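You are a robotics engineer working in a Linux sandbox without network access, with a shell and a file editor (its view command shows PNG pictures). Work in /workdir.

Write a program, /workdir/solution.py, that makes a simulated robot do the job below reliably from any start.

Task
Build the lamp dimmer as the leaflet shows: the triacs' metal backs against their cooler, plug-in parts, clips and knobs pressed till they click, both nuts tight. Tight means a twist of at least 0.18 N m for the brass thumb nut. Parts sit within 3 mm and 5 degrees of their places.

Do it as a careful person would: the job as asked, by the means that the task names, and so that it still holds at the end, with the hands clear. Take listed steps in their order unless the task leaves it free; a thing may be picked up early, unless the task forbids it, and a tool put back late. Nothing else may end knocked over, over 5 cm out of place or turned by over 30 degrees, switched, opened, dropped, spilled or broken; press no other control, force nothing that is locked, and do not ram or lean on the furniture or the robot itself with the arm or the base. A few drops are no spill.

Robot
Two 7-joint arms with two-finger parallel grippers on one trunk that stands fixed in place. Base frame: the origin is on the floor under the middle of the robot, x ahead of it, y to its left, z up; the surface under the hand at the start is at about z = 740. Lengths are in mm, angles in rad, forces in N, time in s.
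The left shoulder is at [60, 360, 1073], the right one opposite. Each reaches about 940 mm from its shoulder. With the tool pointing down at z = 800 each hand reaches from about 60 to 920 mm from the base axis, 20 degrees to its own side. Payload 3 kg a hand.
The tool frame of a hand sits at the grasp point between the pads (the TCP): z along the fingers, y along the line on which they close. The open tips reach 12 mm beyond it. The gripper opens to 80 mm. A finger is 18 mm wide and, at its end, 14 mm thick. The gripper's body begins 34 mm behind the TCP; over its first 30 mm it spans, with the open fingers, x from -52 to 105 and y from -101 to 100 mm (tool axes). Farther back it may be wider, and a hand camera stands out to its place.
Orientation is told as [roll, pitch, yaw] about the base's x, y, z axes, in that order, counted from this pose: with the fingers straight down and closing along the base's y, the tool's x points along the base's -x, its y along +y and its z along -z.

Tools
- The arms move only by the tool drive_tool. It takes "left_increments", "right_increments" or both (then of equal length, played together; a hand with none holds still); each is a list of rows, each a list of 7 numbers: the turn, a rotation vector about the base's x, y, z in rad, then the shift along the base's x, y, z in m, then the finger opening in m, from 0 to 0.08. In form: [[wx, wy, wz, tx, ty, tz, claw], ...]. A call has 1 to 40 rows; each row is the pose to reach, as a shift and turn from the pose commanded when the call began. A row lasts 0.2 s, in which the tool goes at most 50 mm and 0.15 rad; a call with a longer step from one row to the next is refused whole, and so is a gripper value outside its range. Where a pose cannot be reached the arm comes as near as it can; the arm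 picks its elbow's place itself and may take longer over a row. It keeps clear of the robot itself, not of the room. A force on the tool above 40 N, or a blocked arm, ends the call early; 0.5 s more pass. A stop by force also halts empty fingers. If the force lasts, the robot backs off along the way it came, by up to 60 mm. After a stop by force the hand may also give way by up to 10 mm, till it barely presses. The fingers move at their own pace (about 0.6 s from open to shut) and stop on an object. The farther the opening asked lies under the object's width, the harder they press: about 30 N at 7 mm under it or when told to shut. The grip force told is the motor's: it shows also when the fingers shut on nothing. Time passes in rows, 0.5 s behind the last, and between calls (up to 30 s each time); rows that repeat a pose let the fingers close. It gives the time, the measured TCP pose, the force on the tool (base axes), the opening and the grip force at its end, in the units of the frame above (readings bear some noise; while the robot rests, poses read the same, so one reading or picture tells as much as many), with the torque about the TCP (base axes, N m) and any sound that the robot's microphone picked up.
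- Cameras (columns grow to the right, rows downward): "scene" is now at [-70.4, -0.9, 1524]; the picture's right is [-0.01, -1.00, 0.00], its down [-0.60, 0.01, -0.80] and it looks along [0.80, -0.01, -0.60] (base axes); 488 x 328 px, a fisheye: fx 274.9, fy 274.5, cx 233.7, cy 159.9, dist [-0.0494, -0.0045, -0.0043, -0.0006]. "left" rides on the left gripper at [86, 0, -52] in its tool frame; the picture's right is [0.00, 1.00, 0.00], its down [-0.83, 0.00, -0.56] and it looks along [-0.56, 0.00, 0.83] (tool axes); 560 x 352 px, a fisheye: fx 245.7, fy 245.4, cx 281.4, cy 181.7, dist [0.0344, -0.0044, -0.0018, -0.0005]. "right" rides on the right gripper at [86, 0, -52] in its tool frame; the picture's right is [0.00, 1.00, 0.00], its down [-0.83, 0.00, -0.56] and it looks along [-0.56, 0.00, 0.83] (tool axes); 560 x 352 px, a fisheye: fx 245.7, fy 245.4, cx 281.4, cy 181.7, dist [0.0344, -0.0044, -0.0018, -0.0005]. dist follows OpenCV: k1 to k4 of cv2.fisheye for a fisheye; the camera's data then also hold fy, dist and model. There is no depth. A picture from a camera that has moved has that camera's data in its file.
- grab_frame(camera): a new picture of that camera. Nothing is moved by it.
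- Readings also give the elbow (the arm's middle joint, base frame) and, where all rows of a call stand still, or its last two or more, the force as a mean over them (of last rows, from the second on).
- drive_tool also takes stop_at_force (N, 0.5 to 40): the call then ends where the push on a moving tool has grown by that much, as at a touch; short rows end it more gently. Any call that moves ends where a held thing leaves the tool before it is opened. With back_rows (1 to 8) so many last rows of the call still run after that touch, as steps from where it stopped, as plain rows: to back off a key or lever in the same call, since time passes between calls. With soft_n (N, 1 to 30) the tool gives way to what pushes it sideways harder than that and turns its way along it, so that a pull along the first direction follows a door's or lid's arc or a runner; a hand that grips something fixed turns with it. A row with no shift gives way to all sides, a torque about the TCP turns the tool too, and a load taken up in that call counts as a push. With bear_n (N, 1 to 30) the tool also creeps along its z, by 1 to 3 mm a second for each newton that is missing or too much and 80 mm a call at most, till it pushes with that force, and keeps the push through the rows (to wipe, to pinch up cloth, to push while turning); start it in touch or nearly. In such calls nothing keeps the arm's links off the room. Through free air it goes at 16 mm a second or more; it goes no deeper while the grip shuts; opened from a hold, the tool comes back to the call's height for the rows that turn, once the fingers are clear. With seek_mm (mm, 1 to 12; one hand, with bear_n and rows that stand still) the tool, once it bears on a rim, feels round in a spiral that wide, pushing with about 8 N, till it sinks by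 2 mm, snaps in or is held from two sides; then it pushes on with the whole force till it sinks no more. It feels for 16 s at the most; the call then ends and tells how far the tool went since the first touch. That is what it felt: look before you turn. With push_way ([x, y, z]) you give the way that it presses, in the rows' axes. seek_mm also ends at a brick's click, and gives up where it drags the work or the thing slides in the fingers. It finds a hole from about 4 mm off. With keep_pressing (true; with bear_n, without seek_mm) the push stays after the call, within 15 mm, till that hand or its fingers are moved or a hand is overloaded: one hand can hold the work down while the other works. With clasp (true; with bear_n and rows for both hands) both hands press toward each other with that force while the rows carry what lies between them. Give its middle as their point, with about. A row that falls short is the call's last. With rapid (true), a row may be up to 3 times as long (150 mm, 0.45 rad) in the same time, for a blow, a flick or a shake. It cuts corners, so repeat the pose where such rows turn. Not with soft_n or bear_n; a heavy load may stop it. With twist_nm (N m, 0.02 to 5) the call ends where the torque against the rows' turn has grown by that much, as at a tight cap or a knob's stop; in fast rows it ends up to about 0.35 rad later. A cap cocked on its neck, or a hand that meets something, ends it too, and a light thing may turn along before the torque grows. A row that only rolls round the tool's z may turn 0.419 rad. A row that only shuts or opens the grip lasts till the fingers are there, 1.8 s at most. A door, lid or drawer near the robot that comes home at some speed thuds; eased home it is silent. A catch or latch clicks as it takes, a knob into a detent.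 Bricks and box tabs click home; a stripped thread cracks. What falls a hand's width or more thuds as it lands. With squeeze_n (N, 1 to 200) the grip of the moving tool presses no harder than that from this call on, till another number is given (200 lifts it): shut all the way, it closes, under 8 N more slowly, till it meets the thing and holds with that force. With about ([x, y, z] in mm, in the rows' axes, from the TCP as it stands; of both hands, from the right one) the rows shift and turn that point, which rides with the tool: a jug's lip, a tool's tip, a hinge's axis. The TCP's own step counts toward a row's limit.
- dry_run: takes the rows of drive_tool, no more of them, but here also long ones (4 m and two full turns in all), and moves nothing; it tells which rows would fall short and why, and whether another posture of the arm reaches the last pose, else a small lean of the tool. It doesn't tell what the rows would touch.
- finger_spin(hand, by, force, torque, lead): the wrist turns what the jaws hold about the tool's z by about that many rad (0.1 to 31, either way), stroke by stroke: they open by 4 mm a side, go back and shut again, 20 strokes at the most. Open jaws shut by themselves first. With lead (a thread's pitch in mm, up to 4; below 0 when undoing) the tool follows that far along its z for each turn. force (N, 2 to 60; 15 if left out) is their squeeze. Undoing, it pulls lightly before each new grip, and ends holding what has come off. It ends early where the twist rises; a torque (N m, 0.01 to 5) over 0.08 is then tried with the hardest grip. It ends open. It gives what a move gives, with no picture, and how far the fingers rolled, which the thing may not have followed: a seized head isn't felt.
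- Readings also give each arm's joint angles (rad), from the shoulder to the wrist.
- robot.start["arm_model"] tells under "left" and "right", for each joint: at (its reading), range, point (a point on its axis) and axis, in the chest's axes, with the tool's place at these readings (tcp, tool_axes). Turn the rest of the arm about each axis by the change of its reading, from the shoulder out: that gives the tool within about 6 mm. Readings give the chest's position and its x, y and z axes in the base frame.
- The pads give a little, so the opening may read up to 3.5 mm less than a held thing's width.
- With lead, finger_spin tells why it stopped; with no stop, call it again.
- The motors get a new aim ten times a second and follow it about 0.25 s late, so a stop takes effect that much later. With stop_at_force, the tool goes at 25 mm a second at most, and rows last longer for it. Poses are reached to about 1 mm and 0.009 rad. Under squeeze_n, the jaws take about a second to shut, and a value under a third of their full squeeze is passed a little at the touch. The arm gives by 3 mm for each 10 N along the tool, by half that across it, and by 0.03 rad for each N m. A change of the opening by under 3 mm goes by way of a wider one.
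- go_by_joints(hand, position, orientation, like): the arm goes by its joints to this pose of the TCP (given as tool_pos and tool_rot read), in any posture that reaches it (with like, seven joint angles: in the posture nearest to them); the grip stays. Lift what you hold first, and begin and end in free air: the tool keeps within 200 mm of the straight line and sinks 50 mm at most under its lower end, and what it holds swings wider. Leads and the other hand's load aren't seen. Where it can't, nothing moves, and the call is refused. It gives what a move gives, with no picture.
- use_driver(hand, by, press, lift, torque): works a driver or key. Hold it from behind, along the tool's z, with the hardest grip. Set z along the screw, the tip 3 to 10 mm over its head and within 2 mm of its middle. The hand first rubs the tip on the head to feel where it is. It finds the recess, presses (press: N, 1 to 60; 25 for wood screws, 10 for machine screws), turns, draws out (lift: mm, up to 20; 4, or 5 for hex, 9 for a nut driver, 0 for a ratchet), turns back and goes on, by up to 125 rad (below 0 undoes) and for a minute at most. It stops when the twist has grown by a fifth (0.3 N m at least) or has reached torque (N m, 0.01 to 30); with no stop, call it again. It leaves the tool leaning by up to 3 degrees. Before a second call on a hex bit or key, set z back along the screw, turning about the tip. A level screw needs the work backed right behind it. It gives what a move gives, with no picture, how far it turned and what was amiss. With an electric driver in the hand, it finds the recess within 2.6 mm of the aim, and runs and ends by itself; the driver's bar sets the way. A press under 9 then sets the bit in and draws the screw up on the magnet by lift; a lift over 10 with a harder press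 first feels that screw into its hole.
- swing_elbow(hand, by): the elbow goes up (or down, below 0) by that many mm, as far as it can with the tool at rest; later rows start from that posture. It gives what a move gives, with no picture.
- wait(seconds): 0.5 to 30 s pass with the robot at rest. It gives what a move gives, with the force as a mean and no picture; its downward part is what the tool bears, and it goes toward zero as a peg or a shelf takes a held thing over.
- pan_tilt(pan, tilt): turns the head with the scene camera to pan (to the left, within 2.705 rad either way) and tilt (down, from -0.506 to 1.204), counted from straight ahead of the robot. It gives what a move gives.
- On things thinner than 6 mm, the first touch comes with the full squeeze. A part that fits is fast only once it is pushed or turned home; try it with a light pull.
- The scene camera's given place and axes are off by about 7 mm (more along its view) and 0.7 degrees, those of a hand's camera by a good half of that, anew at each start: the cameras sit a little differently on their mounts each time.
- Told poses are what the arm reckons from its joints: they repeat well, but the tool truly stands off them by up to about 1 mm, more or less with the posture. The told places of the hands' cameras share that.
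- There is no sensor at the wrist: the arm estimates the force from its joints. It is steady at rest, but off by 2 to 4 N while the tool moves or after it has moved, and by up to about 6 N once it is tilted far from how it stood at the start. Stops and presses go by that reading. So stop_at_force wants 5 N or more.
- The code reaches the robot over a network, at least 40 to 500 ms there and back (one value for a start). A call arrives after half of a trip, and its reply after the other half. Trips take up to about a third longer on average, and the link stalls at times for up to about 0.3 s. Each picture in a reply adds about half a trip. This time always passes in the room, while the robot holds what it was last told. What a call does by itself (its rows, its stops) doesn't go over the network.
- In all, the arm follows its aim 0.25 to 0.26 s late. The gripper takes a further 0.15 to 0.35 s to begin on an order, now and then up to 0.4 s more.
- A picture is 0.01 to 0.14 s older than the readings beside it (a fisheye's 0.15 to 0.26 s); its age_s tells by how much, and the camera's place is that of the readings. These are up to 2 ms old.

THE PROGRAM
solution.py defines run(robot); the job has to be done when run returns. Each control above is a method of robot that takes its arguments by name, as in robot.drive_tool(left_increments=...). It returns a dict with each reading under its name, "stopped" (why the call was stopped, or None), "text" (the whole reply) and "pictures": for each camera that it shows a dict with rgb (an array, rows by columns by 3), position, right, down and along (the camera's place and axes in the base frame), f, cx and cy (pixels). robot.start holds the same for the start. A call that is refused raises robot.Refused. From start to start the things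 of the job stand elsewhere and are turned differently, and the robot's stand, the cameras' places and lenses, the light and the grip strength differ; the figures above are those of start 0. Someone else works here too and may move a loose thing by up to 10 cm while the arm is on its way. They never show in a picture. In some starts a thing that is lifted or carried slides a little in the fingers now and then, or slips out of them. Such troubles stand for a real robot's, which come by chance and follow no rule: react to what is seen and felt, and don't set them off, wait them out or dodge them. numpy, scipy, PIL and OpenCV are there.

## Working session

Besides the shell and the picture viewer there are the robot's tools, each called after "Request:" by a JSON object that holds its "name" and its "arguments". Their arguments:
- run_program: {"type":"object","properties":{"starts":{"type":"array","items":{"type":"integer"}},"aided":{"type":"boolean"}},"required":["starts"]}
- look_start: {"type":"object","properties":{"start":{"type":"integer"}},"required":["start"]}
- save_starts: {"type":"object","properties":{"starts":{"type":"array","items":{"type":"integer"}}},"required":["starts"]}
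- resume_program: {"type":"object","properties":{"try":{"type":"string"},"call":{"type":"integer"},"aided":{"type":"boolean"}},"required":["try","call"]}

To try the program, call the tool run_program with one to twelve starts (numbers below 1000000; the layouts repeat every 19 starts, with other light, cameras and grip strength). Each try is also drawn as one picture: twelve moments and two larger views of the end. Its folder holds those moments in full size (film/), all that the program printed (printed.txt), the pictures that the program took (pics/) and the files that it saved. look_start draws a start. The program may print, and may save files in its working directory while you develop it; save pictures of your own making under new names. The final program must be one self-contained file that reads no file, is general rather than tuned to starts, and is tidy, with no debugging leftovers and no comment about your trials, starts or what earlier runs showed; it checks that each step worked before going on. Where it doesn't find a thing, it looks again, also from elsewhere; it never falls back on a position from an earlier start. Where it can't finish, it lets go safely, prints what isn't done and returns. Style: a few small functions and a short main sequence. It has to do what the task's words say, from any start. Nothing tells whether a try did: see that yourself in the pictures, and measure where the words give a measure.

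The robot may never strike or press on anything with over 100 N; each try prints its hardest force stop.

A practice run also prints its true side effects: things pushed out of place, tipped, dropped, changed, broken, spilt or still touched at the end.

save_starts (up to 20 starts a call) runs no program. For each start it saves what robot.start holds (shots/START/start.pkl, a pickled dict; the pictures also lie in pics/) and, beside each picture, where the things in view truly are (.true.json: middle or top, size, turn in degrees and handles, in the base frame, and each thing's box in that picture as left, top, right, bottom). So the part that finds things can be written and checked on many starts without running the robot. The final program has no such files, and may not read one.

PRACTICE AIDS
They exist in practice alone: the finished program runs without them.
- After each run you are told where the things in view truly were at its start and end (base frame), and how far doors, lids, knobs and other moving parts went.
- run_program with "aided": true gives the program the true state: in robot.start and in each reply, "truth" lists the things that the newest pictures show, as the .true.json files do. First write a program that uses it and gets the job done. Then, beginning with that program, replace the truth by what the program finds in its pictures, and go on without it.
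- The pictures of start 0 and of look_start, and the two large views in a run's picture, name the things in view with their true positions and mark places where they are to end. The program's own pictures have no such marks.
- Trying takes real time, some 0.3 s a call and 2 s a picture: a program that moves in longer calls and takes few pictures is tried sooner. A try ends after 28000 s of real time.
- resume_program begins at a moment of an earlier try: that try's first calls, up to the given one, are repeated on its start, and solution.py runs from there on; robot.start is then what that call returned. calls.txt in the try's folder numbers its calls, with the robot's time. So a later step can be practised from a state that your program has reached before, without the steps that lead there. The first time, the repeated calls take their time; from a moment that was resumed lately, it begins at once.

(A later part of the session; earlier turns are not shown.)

```bash
cd /workdir; ls; wc -l src/*.py; cat src/a_geom.py src/b_shapes.py
```

```text
dev
labels.pkl
pics
rep
runs
shots
solution.py
src
start0
tmp
  247 src/a_geom.py
  100 src/b_shapes.py
  131 src/c_vision.py
  180 src/d_kinds.py
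  112 src/d_search.py
  140 src/e_arm.py
  225 src/f_cell.py
  245 src/g_grips.py
  331 src/h_steps.py
 1711 total
"""Builds the lamp dimmer of the leaflet with two arms.

Every part is known as a few coloured convex solids. Parts are found by their colours and measured by
their edges in the pictures of the hand cameras. Grips are chosen for clearance and reach, and a part
that lies on its side is passed from hand to hand. Lengths are in mm, poses are 4 x 4 matrices.
"""
import functools
import itertools
import warnings

import cv2
import numpy as np
from scipy.spatial import ConvexHull, cKDTree
from scipy.spatial.transform import Rotation

RANDOM = np.random.default_rng(0)


class Trouble(Exception):
    """A step did not work out."""


# ---------------------------------------------------------------- poses

def pose(place=(0, 0, 0), axes=np.eye(3)):
    T = np.eye(4)
    T[:3, :3], T[:3, 3] = axes, place
    return T


def shift(x=0, y=0, z=0):
    return pose((x, y, z))


def turn(axis, degrees):
    return pose(axes=Rotation.from_euler(axis, degrees, degrees=True).as_matrix())


def nudge(step):
    """The poses for steps of three shifts and a rotation vector."""
    step = np.asarray(step, float)
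    T = np.zeros(step.shape[:-1] + (4, 4))
    T[..., :3, :3] = Rotation.from_rotvec(step[..., 3:]).as_matrix()
    T[..., :3, 3], T[..., 3, 3] = step[..., :3], 1
    return T


def inv(T):
    return np.linalg.inv(T)


def apply(T, points):
    return points @ np.swapaxes(T[..., :3, :3], -1, -2) + T[..., None, :3, 3]


def norm(v):
    return np.sqrt(np.einsum('...i,...i->...', v, v))


def unit(v):
    return v / np.maximum(norm(v), 1e-9)[..., None]


def apart(A, B):
    """The distance in mm and the angle in degrees between two poses."""
    cosine = (np.einsum('...ij,...ij->...', A[..., :3, :3], B[..., :3, :3]) - 1) / 2
    return norm(A[..., :3, 3] - B[..., :3, 3]), np.degrees(np.arccos(np.clip(cosine, -1, 1)))


def directions(count):
    """Unit vectors spread evenly over the sphere."""
    z, around = 1 - (2 * np.arange(count) + 1) / count, np.arange(count) * 2.39996
    return np.c_[np.sqrt(1 - z * z) * np.cos(around), np.sqrt(1 - z * z) * np.sin(around), z]


def frame(z):
    """A turn that takes the z axis to a direction."""
    x = unit(np.cross([.1, .9, .3] if abs(z[1]) < .7 * norm(z) else [.9, .1, .3], z))
    return pose(axes=np.c_[x, np.cross(unit(z), x), unit(z)])


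# ---------------------------------------------------------------- solids

SIGHTS = directions(150)


class Solid:
    """The convex hull of some corners, in one colour. Faint solids are not used for measuring."""

    def __init__(self, corners, colour, faint=False):
        self.corners, self.colour, self.faint = np.array(corners, float), colour, faint
        hull = ConvexHull(self.corners)
        self.planes = np.unique(hull.equations.round(5) + 0., axis=0)
        self.middle = (self.corners.min(0) + self.corners.max(0)) / 2
        self.radius = norm(self.corners - self.middle).max()
        self.triangles, self.normals = self.corners[hull.simplices], hull.equations[:, :3]
        self.edges = [(*self.corners[np.delete(hull.simplices[i], k)], self.normals[i], self.normals[j])
                      for i, others in enumerate(hull.neighbors) for k, j in enumerate(others)
                      if j > i and self.normals[i] @ self.normals[j] < .9999]

    def distance(self, points):
        """About how far points lie outside; below zero inside."""
        return (self.planes[:, :3] @ points.T + self.planes[:, 3:]).max(0)

    def moved(self, T):
        return Solid(apply(T, self.corners), self.colour, self.faint)

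    def entry(self, origin, rays):
        """How far the rays run till they enter; infinite where they miss or start close by."""
        slope = self.planes[:, :3] @ rays.T + 1e-12
        run = -(self.planes[:, :3] @ np.atleast_2d(origin).T + self.planes[:, 3:]) / slope
        enter, leave = np.where(slope < 0, run, -np.inf).max(0), np.where(slope > 0, run, np.inf).min(0)
        return np.where((enter < leave) & (enter > 20), enter, np.inf)


def box(x, y, width, depth, low, high, colour, faint=False):
    return Solid(list(itertools.product((x - width / 2, x + width / 2), (y - depth / 2, y + depth / 2), (low, high))),
                 colour, faint)


def drum(x, y, diameter, low, high, colour, faint=False):
    around = np.linspace(0, 2 * np.pi, 20 if diameter > 10 and not faint else 12, endpoint=False)
    return Solid([(x + diameter / 2 * np.cos(a), y + diameter / 2 * np.sin(a), z) for a in around for z in (low, high)],
                 colour, faint)


class Shape:
    """Solids in one frame, with sample points on their edges and faces."""

    def __init__(self, solids, spacing=1.5):
        self.solids, self.spacing = solids, spacing
        self.corners = np.vstack([s.corners for s in solids])
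        self.middle = (self.corners.min(0) + self.corners.max(0)) / 2
        self.radius = norm(self.corners - self.middle).max()
        self.edges = self.dotted([s for s in solids if not s.faint], spacing)
        self.wire = self.dotted(solids, max(spacing, 3))[:, 0]

    @staticmethod
    def dotted(solids, spacing):
        """Points along the edges, each with its edge's direction and the normals of the two faces."""
        a, b, left, right = np.array([edge for s in solids for edge in s.edges]).reshape(-1, 4, 3).swapaxes(0, 1)
        count = np.ceil(norm(b - a) / spacing).astype(int)
        edge = np.repeat(np.arange(len(count)), count)
        share = (np.arange(len(edge)) - (np.cumsum(count) - count)[edge] + .5) / count[edge]
        return np.stack([a[edge] + (b - a)[edge] * share[:, None], unit(b - a)[edge], left[edge], right[edge]], 1)

    def unhidden(self, points, slack):
        """Which points can be seen along each line of sight."""
        depth = self.cast((points + 300 * SIGHTS[:, None]).reshape(-1, 3), np.repeat(-SIGHTS, len(points), 0))[0]
        return depth.reshape(len(SIGHTS), -1) > 300 - slack

    def skin(self):
        """Points on the faces, their colours, and the area that each shows to each line of sight."""
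        solids = [s for s in self.solids if s.colour != 'glass']
        areas = [norm(np.cross(*(s.triangles[:, 1:] - s.triangles[:, :1]).swapaxes(0, 1))) / 2 for s in solids]
        shares, rows = np.array([area.sum() ** .5 for area in areas]), []
        for solid, area, count in zip(solids, areas, np.ceil(300 * shares / shares.sum()).astype(int)):
            face = np.searchsorted(np.cumsum(area), (np.arange(count) + .5) / count * area.sum())
            a, b = np.sqrt((np.arange(count) * .7549 + .5) % 1), (np.arange(count) * .5698 + .5) % 1
            point = np.einsum('kn,nkc->nc', [1 - a, a * (1 - b), a * b], solid.triangles[face])
            rows.append(np.c_[point, solid.normals[face] * area.sum() / count, np.full(count, COLOUR[solid.colour])])
        point, normal, colour = np.split(np.vstack(rows), [3, 6], 1)
        shown = np.clip(SIGHTS @ normal.T, 0, None) * self.unhidden(point, .01)
        used = shown.any(0)
        return point[used], colour[used, 0].astype(np.int32), shown[:, used].astype(np.float32)

    def rims(self):
        """Points on the edges, their directions, and the length that each shows to each line of sight."""
        solids = [s for s in self.solids if s.colour != 'glass']
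        point, tangent, left, right = self.dotted(solids, self.spacing).swapaxes(0, 1)
        faces_a, faces_b, sharp = SIGHTS @ left.T > 0, SIGHTS @ right.T > 0, (left * right).sum(1) < .8
        shown = np.where(faces_a != faces_b, 1, .6 * faces_a * sharp) * np.sqrt(1.0001 - (SIGHTS @ tangent.T) ** 2)
        used = np.flatnonzero(shown.any(0))
        stride = len(used) // 300 + 1
        used = used[::stride]
        shown = shown[:, used] * self.unhidden(point[used], .3) * self.spacing * stride
        return point[used], tangent[used], shown.astype(np.float32)

    def cast(self, origin, rays):
        """The distance and the colour of what each ray meets first; glass lets rays pass."""
        depth, colour = np.full(len(rays), np.inf), np.full(len(rays), COLOUR['unknown'])
        for solid in self.solids:
            offset = solid.middle - origin
            along = (offset * rays).sum(-1) if offset.ndim > 1 else rays @ offset
            near = np.flatnonzero((offset * offset).sum(-1) - along * along < solid.radius ** 2)
            if len(near) and solid.colour != 'glass':
                run = solid.entry(origin[near] if origin.ndim > 1 else origin, rays[near])
                first = run < depth[near]
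                depth[near[first]], colour[near[first]] = run[first], COLOUR[solid.colour]
        return depth, colour


class Thing:
    """A shape at a pose."""

    def __init__(self, shape, T):
        self.shape, self.T = shape, T

    @property
    def middle(self):
        return self.T[:3, :3] @ self.shape.middle + self.T[:3, 3]


def cast(things, origin, rays):
    """The distance and the colour of what each ray meets first among the things."""
    depth, colour = np.full(len(rays), np.inf), np.full(len(rays), COLOUR['unknown'])
    for thing in things:
        offset = thing.middle - origin
        along = (offset * rays).sum(-1) if offset.ndim > 1 else rays @ offset
        near = np.flatnonzero((offset * offset).sum(-1) - along * along < thing.shape.radius ** 2)
        if len(near):
            start = ((origin[near] if origin.ndim > 1 else origin) - thing.T[:3, 3]) @ thing.T[:3, :3]
            run, met = thing.shape.cast(start, rays[near] @ thing.T[:3, :3])
            first = run < depth[near]
            depth[near[first]], colour[near[first]] = run[first], met[first]
    return depth, colour


def gaps(shape, poses, things, limit=8.):
    """How far the shape stays from the things at each of its poses, up to a limit; below zero it cuts in."""
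    gap = np.full(len(poses), float(limit))
    corners = apply(poses, shape.corners)
    low, high = corners.min((0, 1)) - limit, corners.max((0, 1)) + limit
    things = [t for t in things if norm(t.middle - np.clip(t.middle, low, high)) < t.shape.radius]
    wire = np.vstack([apply(t.T, t.shape.wire) for t in things] + [np.zeros((0, 3))]).astype(np.float32)
    back = inv(poses)
    for solid in shape.solids if len(wire) else []:
        span = apply(poses, solid.corners)
        lows, highs = span.min(1) - limit, span.max(1) + limit
        near = wire[((wire > lows.min(0)) & (wire < highs.max(0))).all(1)]
        if len(near):
            rows = np.flatnonzero(((highs > near.min(0)) & (lows < near.max(0))).all(1))
            rows = rows[cKDTree((lows + highs)[rows]).indices] if len(rows) > 16 else rows
            for chunk in np.split(rows, range(16, len(rows), 16)) if len(rows) else []:
                points = near[((near > lows[chunk].min(0)) & (near < highs[chunk].max(0))).all(1)]
                planes = (solid.planes @ back[chunk]).astype(np.float32)
                gap[chunk] = np.minimum(gap[chunk], (planes[..., :3] @ points.T + planes[..., 3:]).max(1).min(1, initial=limit))
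    owner = np.repeat(np.arange(len(poses)), len(shape.corners))
    for thing in things:
        points = apply(inv(thing.T), corners.reshape(-1, 3))
        near = np.flatnonzero(((points > thing.shape.corners.min(0) - limit)
                               & (points < thing.shape.corners.max(0) + limit)).all(1))
        for solid in thing.shape.solids if len(near) else []:
            np.minimum.at(gap, owner[near], solid.distance(points[near]))
    return gap


# ---------------------------------------------------------------- what things look like
# Each material's red, green and blue where the mat is 1, 1, 1, and how far it strays from them in
# brightness, in red against blue and in green (a triangular root of the covariance of the logarithms).

TINTS = dict(
    unknown=(.6, .6, .6, .8, 0, .3, 0, 0, .2),
    glass=(.6, .6, .6, .8, 0, .3, 0, 0, .2),
    pin=(.6, .6, .6, .8, 0, .3, 0, 0, .2),
    metal=(.62, .61, .60, .31, .016, .063, -.030, -.021, .041),
    mat=(.95, .95, .95, .17, .000, .021, .000, .000, .013),
    table=(.48, .65, .84, .18, -.002, .038, -.000, -.003, .014),
    pink=(.80, .53, .57, .43, -.018, .029, .004, -.009, .018),
    grey=(.50, .51, .54, .46, -.005, .029, -.002, .003, .015),
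    dark=(.12, .13, .13, .45, -.119, .259, -.010, .032, .045),
    slate=(.28, .26, .27, .36, -.006, .066, .005, -.020, .026),
    black=(.18, .19, .19, .40, -.000, .048, -.003, .003, .021),
    blue=(.34, .41, .54, .39, .005, .050, -.001, .002, .016),
    green=(.28, .52, .37, .26, .017, .041, -.027, -.032, .033),
    white=(1.17, 1.14, 1.12, .26, -.015, .024, -.006, .003, .013),
    line=(1.05, .94, .57, .17, -.052, .105, -.018, .036, .015),
    yellow=(.89, .76, .33, .41, -.096, .140, -.038, .055, .017),
    red=(.95, .36, .34, .23, -.020, .078, .006, -.021, .020),
    brass=(1.02, .84, .45, .42, -.001, .094, -.006, .010, .019),
    coil=(.79, .62, .24, .32, -.075, .107, -.017, .033, .031),
    pad=(.23, .22, .23, .19, -.003, .034, .000, .000, .017),
    hand=(.76, .77, .80, .21, -.002, .027, -.000, -.000, .013))
COLOUR = {name: k for k, name in enumerate(TINTS)}
TINT, SPREAD = np.split(np.array(list(TINTS.values()), np.float32), [3], 1)
BOTH = (-1, 1)

# The kit's frame lies on the mat under the base: x along the base, y to its back, z up.
KIT = Shape(
    [box(0, 0, 759, 298.6, -8, -.1, 'dark', faint=True), box(0, 0, 759, 298.6, -.1, 0, 'mat'), box(0, 0, 210.8, 141, 0, 11.8, 'grey')]
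    + [solid for s in BOTH for solid in (box(0, 144.6 * s, 752, 3, -1, .02, 'line', faint=True),
                                         box(374.5 * s, 0, 3, 292, -1, .02, 'line', faint=True))]
    + [solid for s in BOTH for solid in (drum(85 * s, 0, 8.6, 12, 76.6, 'metal'), drum(85 * s, 0, 6, 76.6, 87.7, 'metal'),
                                         box(0, 61 * s, 100, 2, 12, 16, 'grey', faint=True))]
    + [solid for s in BOTH for t in BOTH for solid in (box(109.5 * s, 64.7 * t, 6, 25.6, 0, 7, 'grey'),
                                                       box(99.7 * s, 74.5 * t, 25.6, 6, 0, 7, 'grey'))]
    + [drum(x, y, 7.7, 12, 20, 'grey') for x, y in ((-70, -48), (70, -48), (-70, 48), (70, 48), (0, -27), (0, 8))], 3)
HOLDERS = [Shape([solid], 3) for solid in (
    [box(x, -115, 26, 15.2, 0, 13.5, 'pink') for x in (160, 205)]
    + [box(x, -51.5, 14, 22, 0, 10, 'pink') for x in (263, 347)]
    + [box(x, -112, 16, 33.4, 0, 10.5, 'pink') for x in (-160, -210)]
    + [box(x, -115, 38, 15.4, 0, 10.5, 'pink') for x in (-270, -330)]
    + [box(-300, -58, 30.8, 15.8, 0, 10.5, 'pink')]
    + [box(x, -55, 15.4, 7.3, 0, 15.5, 'grey') for x in (160, 205)]
    + [drum(x, -115, 5, 0, 9, 'grey', faint=True) for x in (265, 325)]
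    + [drum(x, -52, 4.5, 0, 6.5, 'grey', faint=True) for x in (-160, -220)]
    + [box(x, 70, 8, 100, 0, 10, 'grey') for x in (192, 328)])]
TABLE = Shape([box(0, 180, 1200, 760, -60, -8, 'table', faint=True)], 500)
WALL = Shape([box(810, 0, 400, 3000, -200, 1200, 'unknown', faint=True)], 500)
LEAFLET = Shape([Solid([(x, y, z) for x in (-210, 210) for y, z in ((0, 0), (101.6, 279), (200, 0))], 'unknown')], 8)

# The parts' frames lie as the kit's does once they are built in; z is 0 where they rest.
BOARD = Shape(
    [box(0, 0, 189.8, 119.8, -1.6, 0, 'green'), box(0, -43, 24.2, 10.3, 0, 9.1, 'white')]
    + [solid for s in BOTH for solid in (
        box(21 * s, -11, 31.8, 10.3, 0, 9.1, 'white'), box(58 * s, -4, 12.3, 27.2, 0, 9.1, 'white'),
        box(22 * s, 26, 21.2, 9.2, 0, 14, 'white'), box(76 * s, 46, 21.6, 13.6, 0, 14.5, 'green'),
        drum(40 * s, -43, 17.8, 0, 17.5, 'metal'), drum(40 * s, -43, 6, 17.5, 73, 'metal'),
        drum(84.8 * s, 0, 13.8, 0, .1, 'brass'), drum(42 * s, 43.6, 8.5, 0, .1, 'brass'))], 3)
TRIAC = Shape([box(0, 0, 15.6, 4.6, 0, 20.9, 'slate'), box(0, 2.3, 13.3, .2, .3, 20.6, 'metal')]
              + [box(x, 0, 1.2, .8, -12, 0, 'pin') for x in (-5.4, 0, 5.4)])
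COOLER = Shape(
    [box(0, -10.5, 91.5, 2.7, 14.6, 35, 'black')]
    + [box(x * s, 1.5, 1.5, 21, 14.6, 31, 'black') for x in (3, 9, 34) for s in BOTH]
    + [solid for s in BOTH for solid in (box(41.9 * s, 1.5, 7.7, 21, 0, 31, 'black'), drum(42 * s, 2, 3.6, -7.5, 0, 'pin'))], 2)
CLIP = Shape([box(0, 0, 13.5, 5.3, 15.3, 25, 'blue'), box(0, 0, 14, 11.7, 13.8, 15.3, 'blue')]
             + [Solid([(x, y * s, z) for x in (-7, 7) for y, z in ((4.4, 14.3), (5.9, 14.3), (5.5, 0), (7, 0))], 'blue') for s in BOTH])
CHOKE = Shape([box(0, 0, 14.9, 27.7, 0, 3.2, 'black')]
              + [drum(0, 0, d, -x, x, colour).moved(shift(z=16.1) @ turn('y', 90)) for d, x, colour in ((24, 5, 'coil'), (10.7, 5.1, 'unknown'))]
              + [box(0, 9 * s, 1.6, 1.6, -7.8, 0, 'pin') for s in BOTH])
CAPACITOR = Shape([box(0, 0, 25.8, 9.7, 0, 18.6, 'yellow')] + [box(11.25 * s, 0, 1.6, 1.6, -7.8, 0, 'pin') for s in BOTH])
FUSE = Shape([box(0, 0, 23.4, 9.6, 0, 17.6, 'red')] + [box(7.5 * s, 0, 1.6, 1.6, -7.8, 0, 'pin') for s in BOTH])
COVER = Shape([box(0, 0, 205.2, 134.8, 0, 68, 'glass'), box(0, 7, 67, 11.6, 83, 92.7, 'black')]
              + [solid for s in BOTH for solid in (box(29.7 * s, 7, 7.5, 11.6, 68, 83, 'black'),
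                                                   box(40 * s, -20.6, 30.4, 8.4, 68, 68.2, 'white'))], 3)
NUT = Shape([drum(0, 0, 25.6, 5.5, 15, 'brass'), drum(0, 0, 14, 0, 5.5, 'brass'), drum(0, 0, 6.7, -.1, 15.1, 'dark')])
KNOB = Shape([drum(0, 0, 22.4, 0, 16.5, 'black'), drum(0, 0, 17.2, 16.5, 16.9, 'white')])

# The hand in its tool frame; a finger's frame lies on the face of its pad.
TIP = [(x * s, z) for s in BOTH for x, z in ((8.8, -5.2), (8.8, 9.1), (5.7, 12.1))]
FINGER = [Solid([(x, y, z) for x, z in TIP for y in (0, 9.2)], 'pad'),
          Solid([(x, y, z) for x, z in TIP for y in (9.2, 14)], 'hand', faint=True),
          Solid([(9.5 * s, y, z) for s in BOTH for y, z in ((6, -5.2), (15, -5.2), (16, -22), (26, -22))], 'hand', faint=True),
          box(0, 18, 21, 17, -34, -22, 'hand', faint=True)]
PALM = [Solid([(x * s, 101 * t, z) for s in BOTH for t in BOTH for x, z in ((18, -34), (21, -60), (31, -112))], 'hand', faint=True),
        box(-38, 0, 28, 32, -83, -43, 'hand', faint=True), box(87.5, 0, 35, 28, -85, -48, 'hand', faint=True),
        box(50, 0, 60, 28, -105, -78, 'hand', faint=True), box(0, 0, 150, 150, -168, -112, 'hand', faint=True),
        box(0, 0, 100, 100, -290, -168, 'hand', faint=True)]
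LINK = Shape([Solid(directions(20) * 78, 'hand', faint=True)], 40)


@functools.lru_cache(maxsize=None)
def hand(width):
    """The whole hand at an opening."""
    return Shape([solid.moved(turn('z', side) @ shift(y=width / 2)) for side in (0, 180) for solid in FINGER] + PALM, 1)
```

```bash
cd /workdir; cat src/c_vision.py src/d_search.py
```

```text
# ---------------------------------------------------------------- pictures

class View:
    """A picture with its camera's pose and the robot's hands as they stood in it."""

    def __init__(self, picture, T, hands, white):
        self.rgb = picture['rgb'].astype(np.float32) / np.float32(white)
        self.T, self.hands = T, hands
        self.focal, self.centre = np.array([picture['f'], picture['fy']]), np.array([picture['cx'], picture['cy']])
        self.bend = np.r_[picture['dist'][::-1], 1]

    @property
    def eye(self):
        return self.T[:3, 3]

    def pixels(self, points):
        """Where points of the camera's frame show."""
        radius = np.maximum(np.hypot(points[..., 0], points[..., 1]), 1e-9)
        angle = np.arctan2(radius, points[..., 2])
        return self.centre + self.focal * points[..., :2] * (angle * np.polyval(self.bend, angle ** 2) / radius)[..., None]

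    def project(self, points):
        return self.pixels((points - self.eye) @ self.T[:3, :3])

    def rays(self, pixels):
        flat = (pixels - self.centre) / self.focal
        angle = bent = norm(flat)
        for _ in range(3):
            angle = bent / np.polyval(self.bend, angle ** 2)
        return np.concatenate([unit(flat) * np.sin(angle)[..., None], np.cos(angle)[..., None]], -1) @ self.T[:3, :3].T

    def shows(self, pixels, rim=4):
        size = np.array(self.rgb.shape[1::-1])
        return ((pixels > rim) & (pixels < size - 1 - rim)).all(-1) & (norm(pixels - self.centre) < 278 - rim)

    def colours(self, pixels):
        """The colours at a table of pixel positions."""
        return cv2.remap(self.rgb, pixels.astype(np.float32), None, cv2.INTER_CUBIC, borderMode=cv2.BORDER_REPLICATE)


# ---------------------------------------------------------------- measuring by edges

def outline(view, thing, others, most=500):
    """The thing's edges that the view shows: points in its frame, pixels, normals, expected contrasts."""
    eye = (view.eye - thing.T[:3, 3]) @ thing.T[:3, :3]
    point, tangent, left, right = thing.shape.edges.swapaxes(0, 1)
    faces_a, faces_b = ((eye - point) * left).sum(1) > 0, ((eye - point) * right).sum(1) > 0
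    glass = thing.shape.solids[0].colour == 'glass'
    keep = np.flatnonzero((faces_a != faces_b) | ((faces_a | glass) & ((left * right).sum(1) < .8)))
    world = apply(thing.T, point[keep])
    pixel = view.project(world)
    along = view.project(world + tangent[keep] @ thing.T[:3, :3].T * .1) - pixel
    inside = np.flatnonzero(view.shows(pixel) & (norm(along) > .04 * view.focal[0] / norm(world - view.eye)))
    inside = inside[::len(inside) // most + 1]
    point, world, pixel, normal = point[keep][inside], world[inside], pixel[inside], unit(along[inside]) @ [[0, 1], [-1, 0]]
    rays = view.rays(np.vstack([pixel + normal * side for side in (-.9, 0, .9)]))
    depth, colour = (a.reshape(3, -1) for a in cast([thing, *others], view.eye, rays))
    free = depth[1] > norm(world - view.eye) - 1
    contrast = TINT[colour[2]] - TINT[colour[0]]
    contrast[(colour[[0, 2]] <= COLOUR['metal']).any(0)] = 0
    return point[free], pixel[free], normal[free], contrast[free]


def match(view, pixel, normal, contrast, reach):
    """How far along its normal the best edge of the picture lies from each point, and how clear it is."""
    steps = np.arange(-reach - 1.5, reach + 1.75, .5)
    line = pixel[:, None] + normal[:, None] * steps[:, None]
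    side = (normal @ [[0, -1], [1, 0]])[:, None]
    strip = sum(view.colours(line + side * k) for k in (-1, 0, 1)) / 3
    slope = strip[:, 3:-1] + strip[:, 4:] - strip[:, 1:-3] - strip[:, :-4]
    size = norm(contrast)[:, None]
    answer = np.where(size > .1, np.einsum('nsc,nc->ns', slope, unit(contrast)), .6 * norm(slope))
    peak = (answer[:, 1:-1] >= answer[:, :-2]) & (answer[:, 1:-1] > answer[:, 2:])
    clear = np.clip(answer[:, 1:-1] * peak / (.25 + .5 * size), 0, None)
    clear = clear ** 2 / (clear ** 2 + .1)
    best = (clear * (1 - .5 * (steps[3:-3] / reach) ** 2)).argmax(1)
    row = np.arange(len(best))
    a, b, c = (answer[row, best + k] for k in range(3))
    offset = steps[3:-3][best] + .25 * np.clip((c - a) / np.maximum(2 * b - a - c, 1e-6), -1, 1)
    return offset, clear[row, best]


def adjust(sights, spread, reaches):
    """Finds the step that lays model edges on picture edges, and how well they then agree.

    sights(step) lists (view, camera's pose, thing, things round it); spread is how large each number
    of the step may be expected to be; reaches are the search widths in pixels, round by round."""
    step, spread = np.zeros(len(spread)), np.asarray(spread, float)
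    for reach in reaches:
        found = []
        for view, camera, thing, others in sights(step):
            kept, view.T = view.T, camera
            point, pixel, normal, contrast = outline(view, thing, others)
            view.T = kept
            offset, clear = match(view, pixel, normal, contrast, reach) if len(point) else (np.zeros(0),) * 2
            found.append((point, pixel + normal * offset[:, None], normal, clear))

        def misses(trial):
            return np.concatenate([((view.pixels(apply(inv(camera) @ thing.T, point)) - target) * normal).sum(1)
                                   for (view, camera, thing, _), (point, target, normal, _) in zip(sights(trial), found)])

        clear, miss = np.concatenate([f[3] for f in found]), misses(step)
        slopes = np.array([(misses(step + row) - miss) * 1e3 for row in np.diag(spread * 1e-3)]).T
        change = np.zeros(len(step))
        for width in np.array([.8, .6, .45, .35, .3, .3]) * reach:
            weight = clear / (1 + ((miss + slopes @ change) / width) ** 2) ** 2 * 4 / reach ** 2
            curvature = slopes.T * weight @ slopes + np.eye(len(step))
            change = -np.linalg.solve(curvature, slopes.T * weight @ miss + step / spread)
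        step, miss = step + change * spread, miss + slopes @ change
    return step, clear / (1 + (miss / .8) ** 4)


def measure(thing, views, others, mm=1.5, degrees=4., axes=np.eye(4), reaches=(3, 2, 2)):
    """The thing's pose as its edges give it, and the evidence of each edge point."""
    centre = pose(thing.middle, axes[:3, :3])

    def moved(step):
        return centre @ nudge(step) @ inv(centre) @ thing.T

    def sights(step):
        trial = Thing(thing.shape, moved(step))
        return [(view, view.T, trial, others + view.hands) for view in views]

    step, evidence = adjust(sights, spreads(mm, degrees), reaches)
    return moved(step), evidence


def spreads(mm, degrees):
    return np.r_[np.ones(3) * mm, np.ones(3) * np.radians(degrees)]


# ---------------------------------------------------------------- finding by colours

def tones(rgb):
    return np.log(np.maximum(rgb, 0) + .05) @ np.float32([[1 / 3, .5, -.25], [1 / 3, 0, .5], [1 / 3, -.5, -.25]])


def likeness(rgb):
    """The log likelihood of each colour under each material."""
    roots = np.zeros((len(TINT), 3, 3), np.float32)
    roots[:, [0, 1, 1, 2, 2, 2], [0, 0, 1, 0, 1, 2]] = SPREAD
    scale = inv(roots)
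    off = (tones(rgb) @ scale.reshape(-1, 3).T).reshape(len(rgb), len(TINT), 3) - (scale @ tones(TINT)[..., None])[..., 0]
    return -4 * np.log1p(np.einsum('nck,nck->nc', off, off) / 5) - np.log(np.linalg.det(roots))


def gains(view, rays, things):
    """For a table of rays: the colours, how far the known things are, and how much better each material fits."""
    pixels = view.project(view.eye + rays)
    table, shown = view.colours(pixels), np.flatnonzero(view.shows(pixels))
    rgb = table.reshape(-1, 3)[shown]
    depth, gain = np.zeros(table.size // 3, np.float32), np.zeros((table.size // 3, len(TINT)), np.float32)
    depth[shown], known = cast(things + view.hands, view.eye, rays.reshape(-1, 3)[shown])
    flat = np.isin(known, (COLOUR['mat'], COLOUR['table']))
    light = np.median(rgb[flat].sum(1) / TINT[known[flat]].sum(1)) if flat.sum() > 200 else 1
    likely = likeness(rgb / np.float32(np.clip(light, .6, 1.3)))
    anything, ground = (likely[:, [COLOUR[name] for name in names.split()]].max(1)
                        for names in ('unknown grey black slate white mat table', 'unknown mat table pink'))
    expected = np.where(known == COLOUR['unknown'], anything, np.maximum(likely[np.arange(len(known)), known], ground - 1.5))
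    gain[shown] = np.clip(likely - expected[:, None], -3, 3)
    return table, depth, gain


def ridges(rgb):
    """The picture's edges as complex numbers: up to 1 in size, at twice the angle of the edge's normal."""
    tone = cv2.GaussianBlur(np.log(np.maximum(rgb, 0) + .15), None, .8)
    down, across = np.gradient(tone, axis=(0, 1))
    edge = ((across + 1j * down) ** 2).mean(-1).astype(np.complex64)
    size = np.abs(edge)
    return (edge / (size + .025 ** 2 + .5 * (cv2.dilate(size, np.ones((5, 5))) - size))).ravel()


def thin_lines(rgb, width):
    """A gain for pins, which may have any colour: how far each pixel stands out from those round it."""
    tone = np.clip(np.log(cv2.GaussianBlur(np.maximum(rgb, 0), None, .7) + .15) * 90 + 180, 0, 255).astype(np.uint8)
    apart_by = norm(tone - cv2.medianBlur(tone, int(width * 1.6) * 2 + 3).astype(np.float32))
    return (np.clip(apart_by, 4, 20).ravel() - 8) * .8


class Patch:
    """The gains and the edges in a square cut out of a view round a place."""

    def __init__(self, view, centre, radius, things):
        far = norm(centre - view.eye)
        half = radius / np.sqrt(max(far ** 2 - radius ** 2, radius ** 2 / 3))
        self.size = int(np.clip(2 * half * view.focal[0], 16, 160))
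        self.focal, self.weight = self.size / 2 / half, min(150 / far, 1.2) ** 2
        camera = shift(*view.eye) @ frame(centre - view.eye)
        grid = (np.arange(self.size) + .5 - self.size / 2) / self.focal
        rays = unit(np.stack([*np.meshgrid(grid, grid), np.ones((self.size, self.size))], -1))
        rgb, depth, self.gain = gains(view, rays @ camera[:3, :3].T, things)
        self.gain[:, COLOUR['pin']] = thin_lines(rgb, 1.6 * self.focal / far)
        self.depth, self.back, self.edges = (depth * rays[..., 2].ravel() + 2).astype(np.float32), inv(camera), ridges(rgb)

    def find(self, local, points):
        """Where the points show at each pose: as slopes and as pixels, and whether nothing known hides them."""
        x, y, z = turned(local, points) + local[:, :, 3].T[..., None]
        x, y = x / z, y / z
        column, row = (np.clip(a * self.focal + self.size / 2, 0, self.size - 1).astype(np.int32) for a in (x, y))
        pixel = row * self.size + column
        return x, y, pixel, z < self.depth[pixel]

    def score(self, shape, poses, sharp):
        """For each pose: the gain summed over the area shown, the edges found along the rims shown, and that area."""
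        local = (self.back @ poses)[:, :3].astype(np.float32)
        sight = ((-np.einsum('nc,nck->nk', local[:, :, 3], local[:, :, :3]) - shape.middle) @ SIGHTS.T).argmax(1)
        points, colours, shown = shape.skin
        _, _, pixel, free = self.find(local, points)
        area = shown[sight] * free
        total = np.einsum('ns,ns->n', area, self.gain.ravel()[pixel * len(TINT) + colours])
        if sharp:
            points, tangents, shown = shape.rims
            (x, y, pixel, free), (u, v, w) = self.find(local, points), turned(local, tangents)
            u, v, edge = u - x * w, v - y * w, self.edges[pixel]
            agree = ((v * v - u * u) * edge.real - 2 * u * v * edge.imag) / (u * u + v * v + 1e-9)
            total += sharp * np.einsum('ns,ns->n', shown[sight] * free, np.maximum(agree, 0) ** 2 - .25)
        return self.weight * np.array([total, area.sum(1)])


def turned(local, vectors):
    return (local[:, :, :3].swapaxes(0, 1).reshape(-1, 3) @ vectors.T.astype(np.float32)).reshape(3, len(local), -1)


def fitness(shape, patches, poses, sharp=10):
    return sum(patch.score(shape, poses, sharp) for patch in patches) / sum(patch.weight for patch in patches)


def climb(shape, patches, poses, mm, degrees, prior=lambda poses: 0, keep=12, rounds=20):
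    """Improves the best of some poses by random steps; returns them, best first, with their scores."""
    centre = shift(*shape.middle)
    score = fitness(shape, patches, poses, 0)[0] + prior(poses)
    for k, scale in enumerate(np.geomspace(1, .12, rounds)):
        best = np.argsort(-score)[:int(keep * max(1, 12 * .7 ** k))]
        poses, count = poses[best], max(6, 20 * keep // len(best))
        steps = RANDOM.normal(size=(len(poses), count, 6)) * np.repeat([mm, np.radians(degrees)], 3) * scale
        steps *= RANDOM.random(steps.shape) < .6
        steps[:, 0] = 0
        trials = (poses[:, None] @ centre @ nudge(steps.reshape(-1, 6)).reshape(-1, count, 4, 4) @ inv(centre)).reshape(-1, 4, 4)
        scores = (fitness(shape, patches, trials, 10 * (k > 1))[0] + prior(trials)).reshape(-1, count)
        poses, score = trials[np.arange(len(poses)) * count + scores.argmax(1)], scores.max(1)
    return poses[np.argsort(-score)], np.sort(score)[::-1]
```

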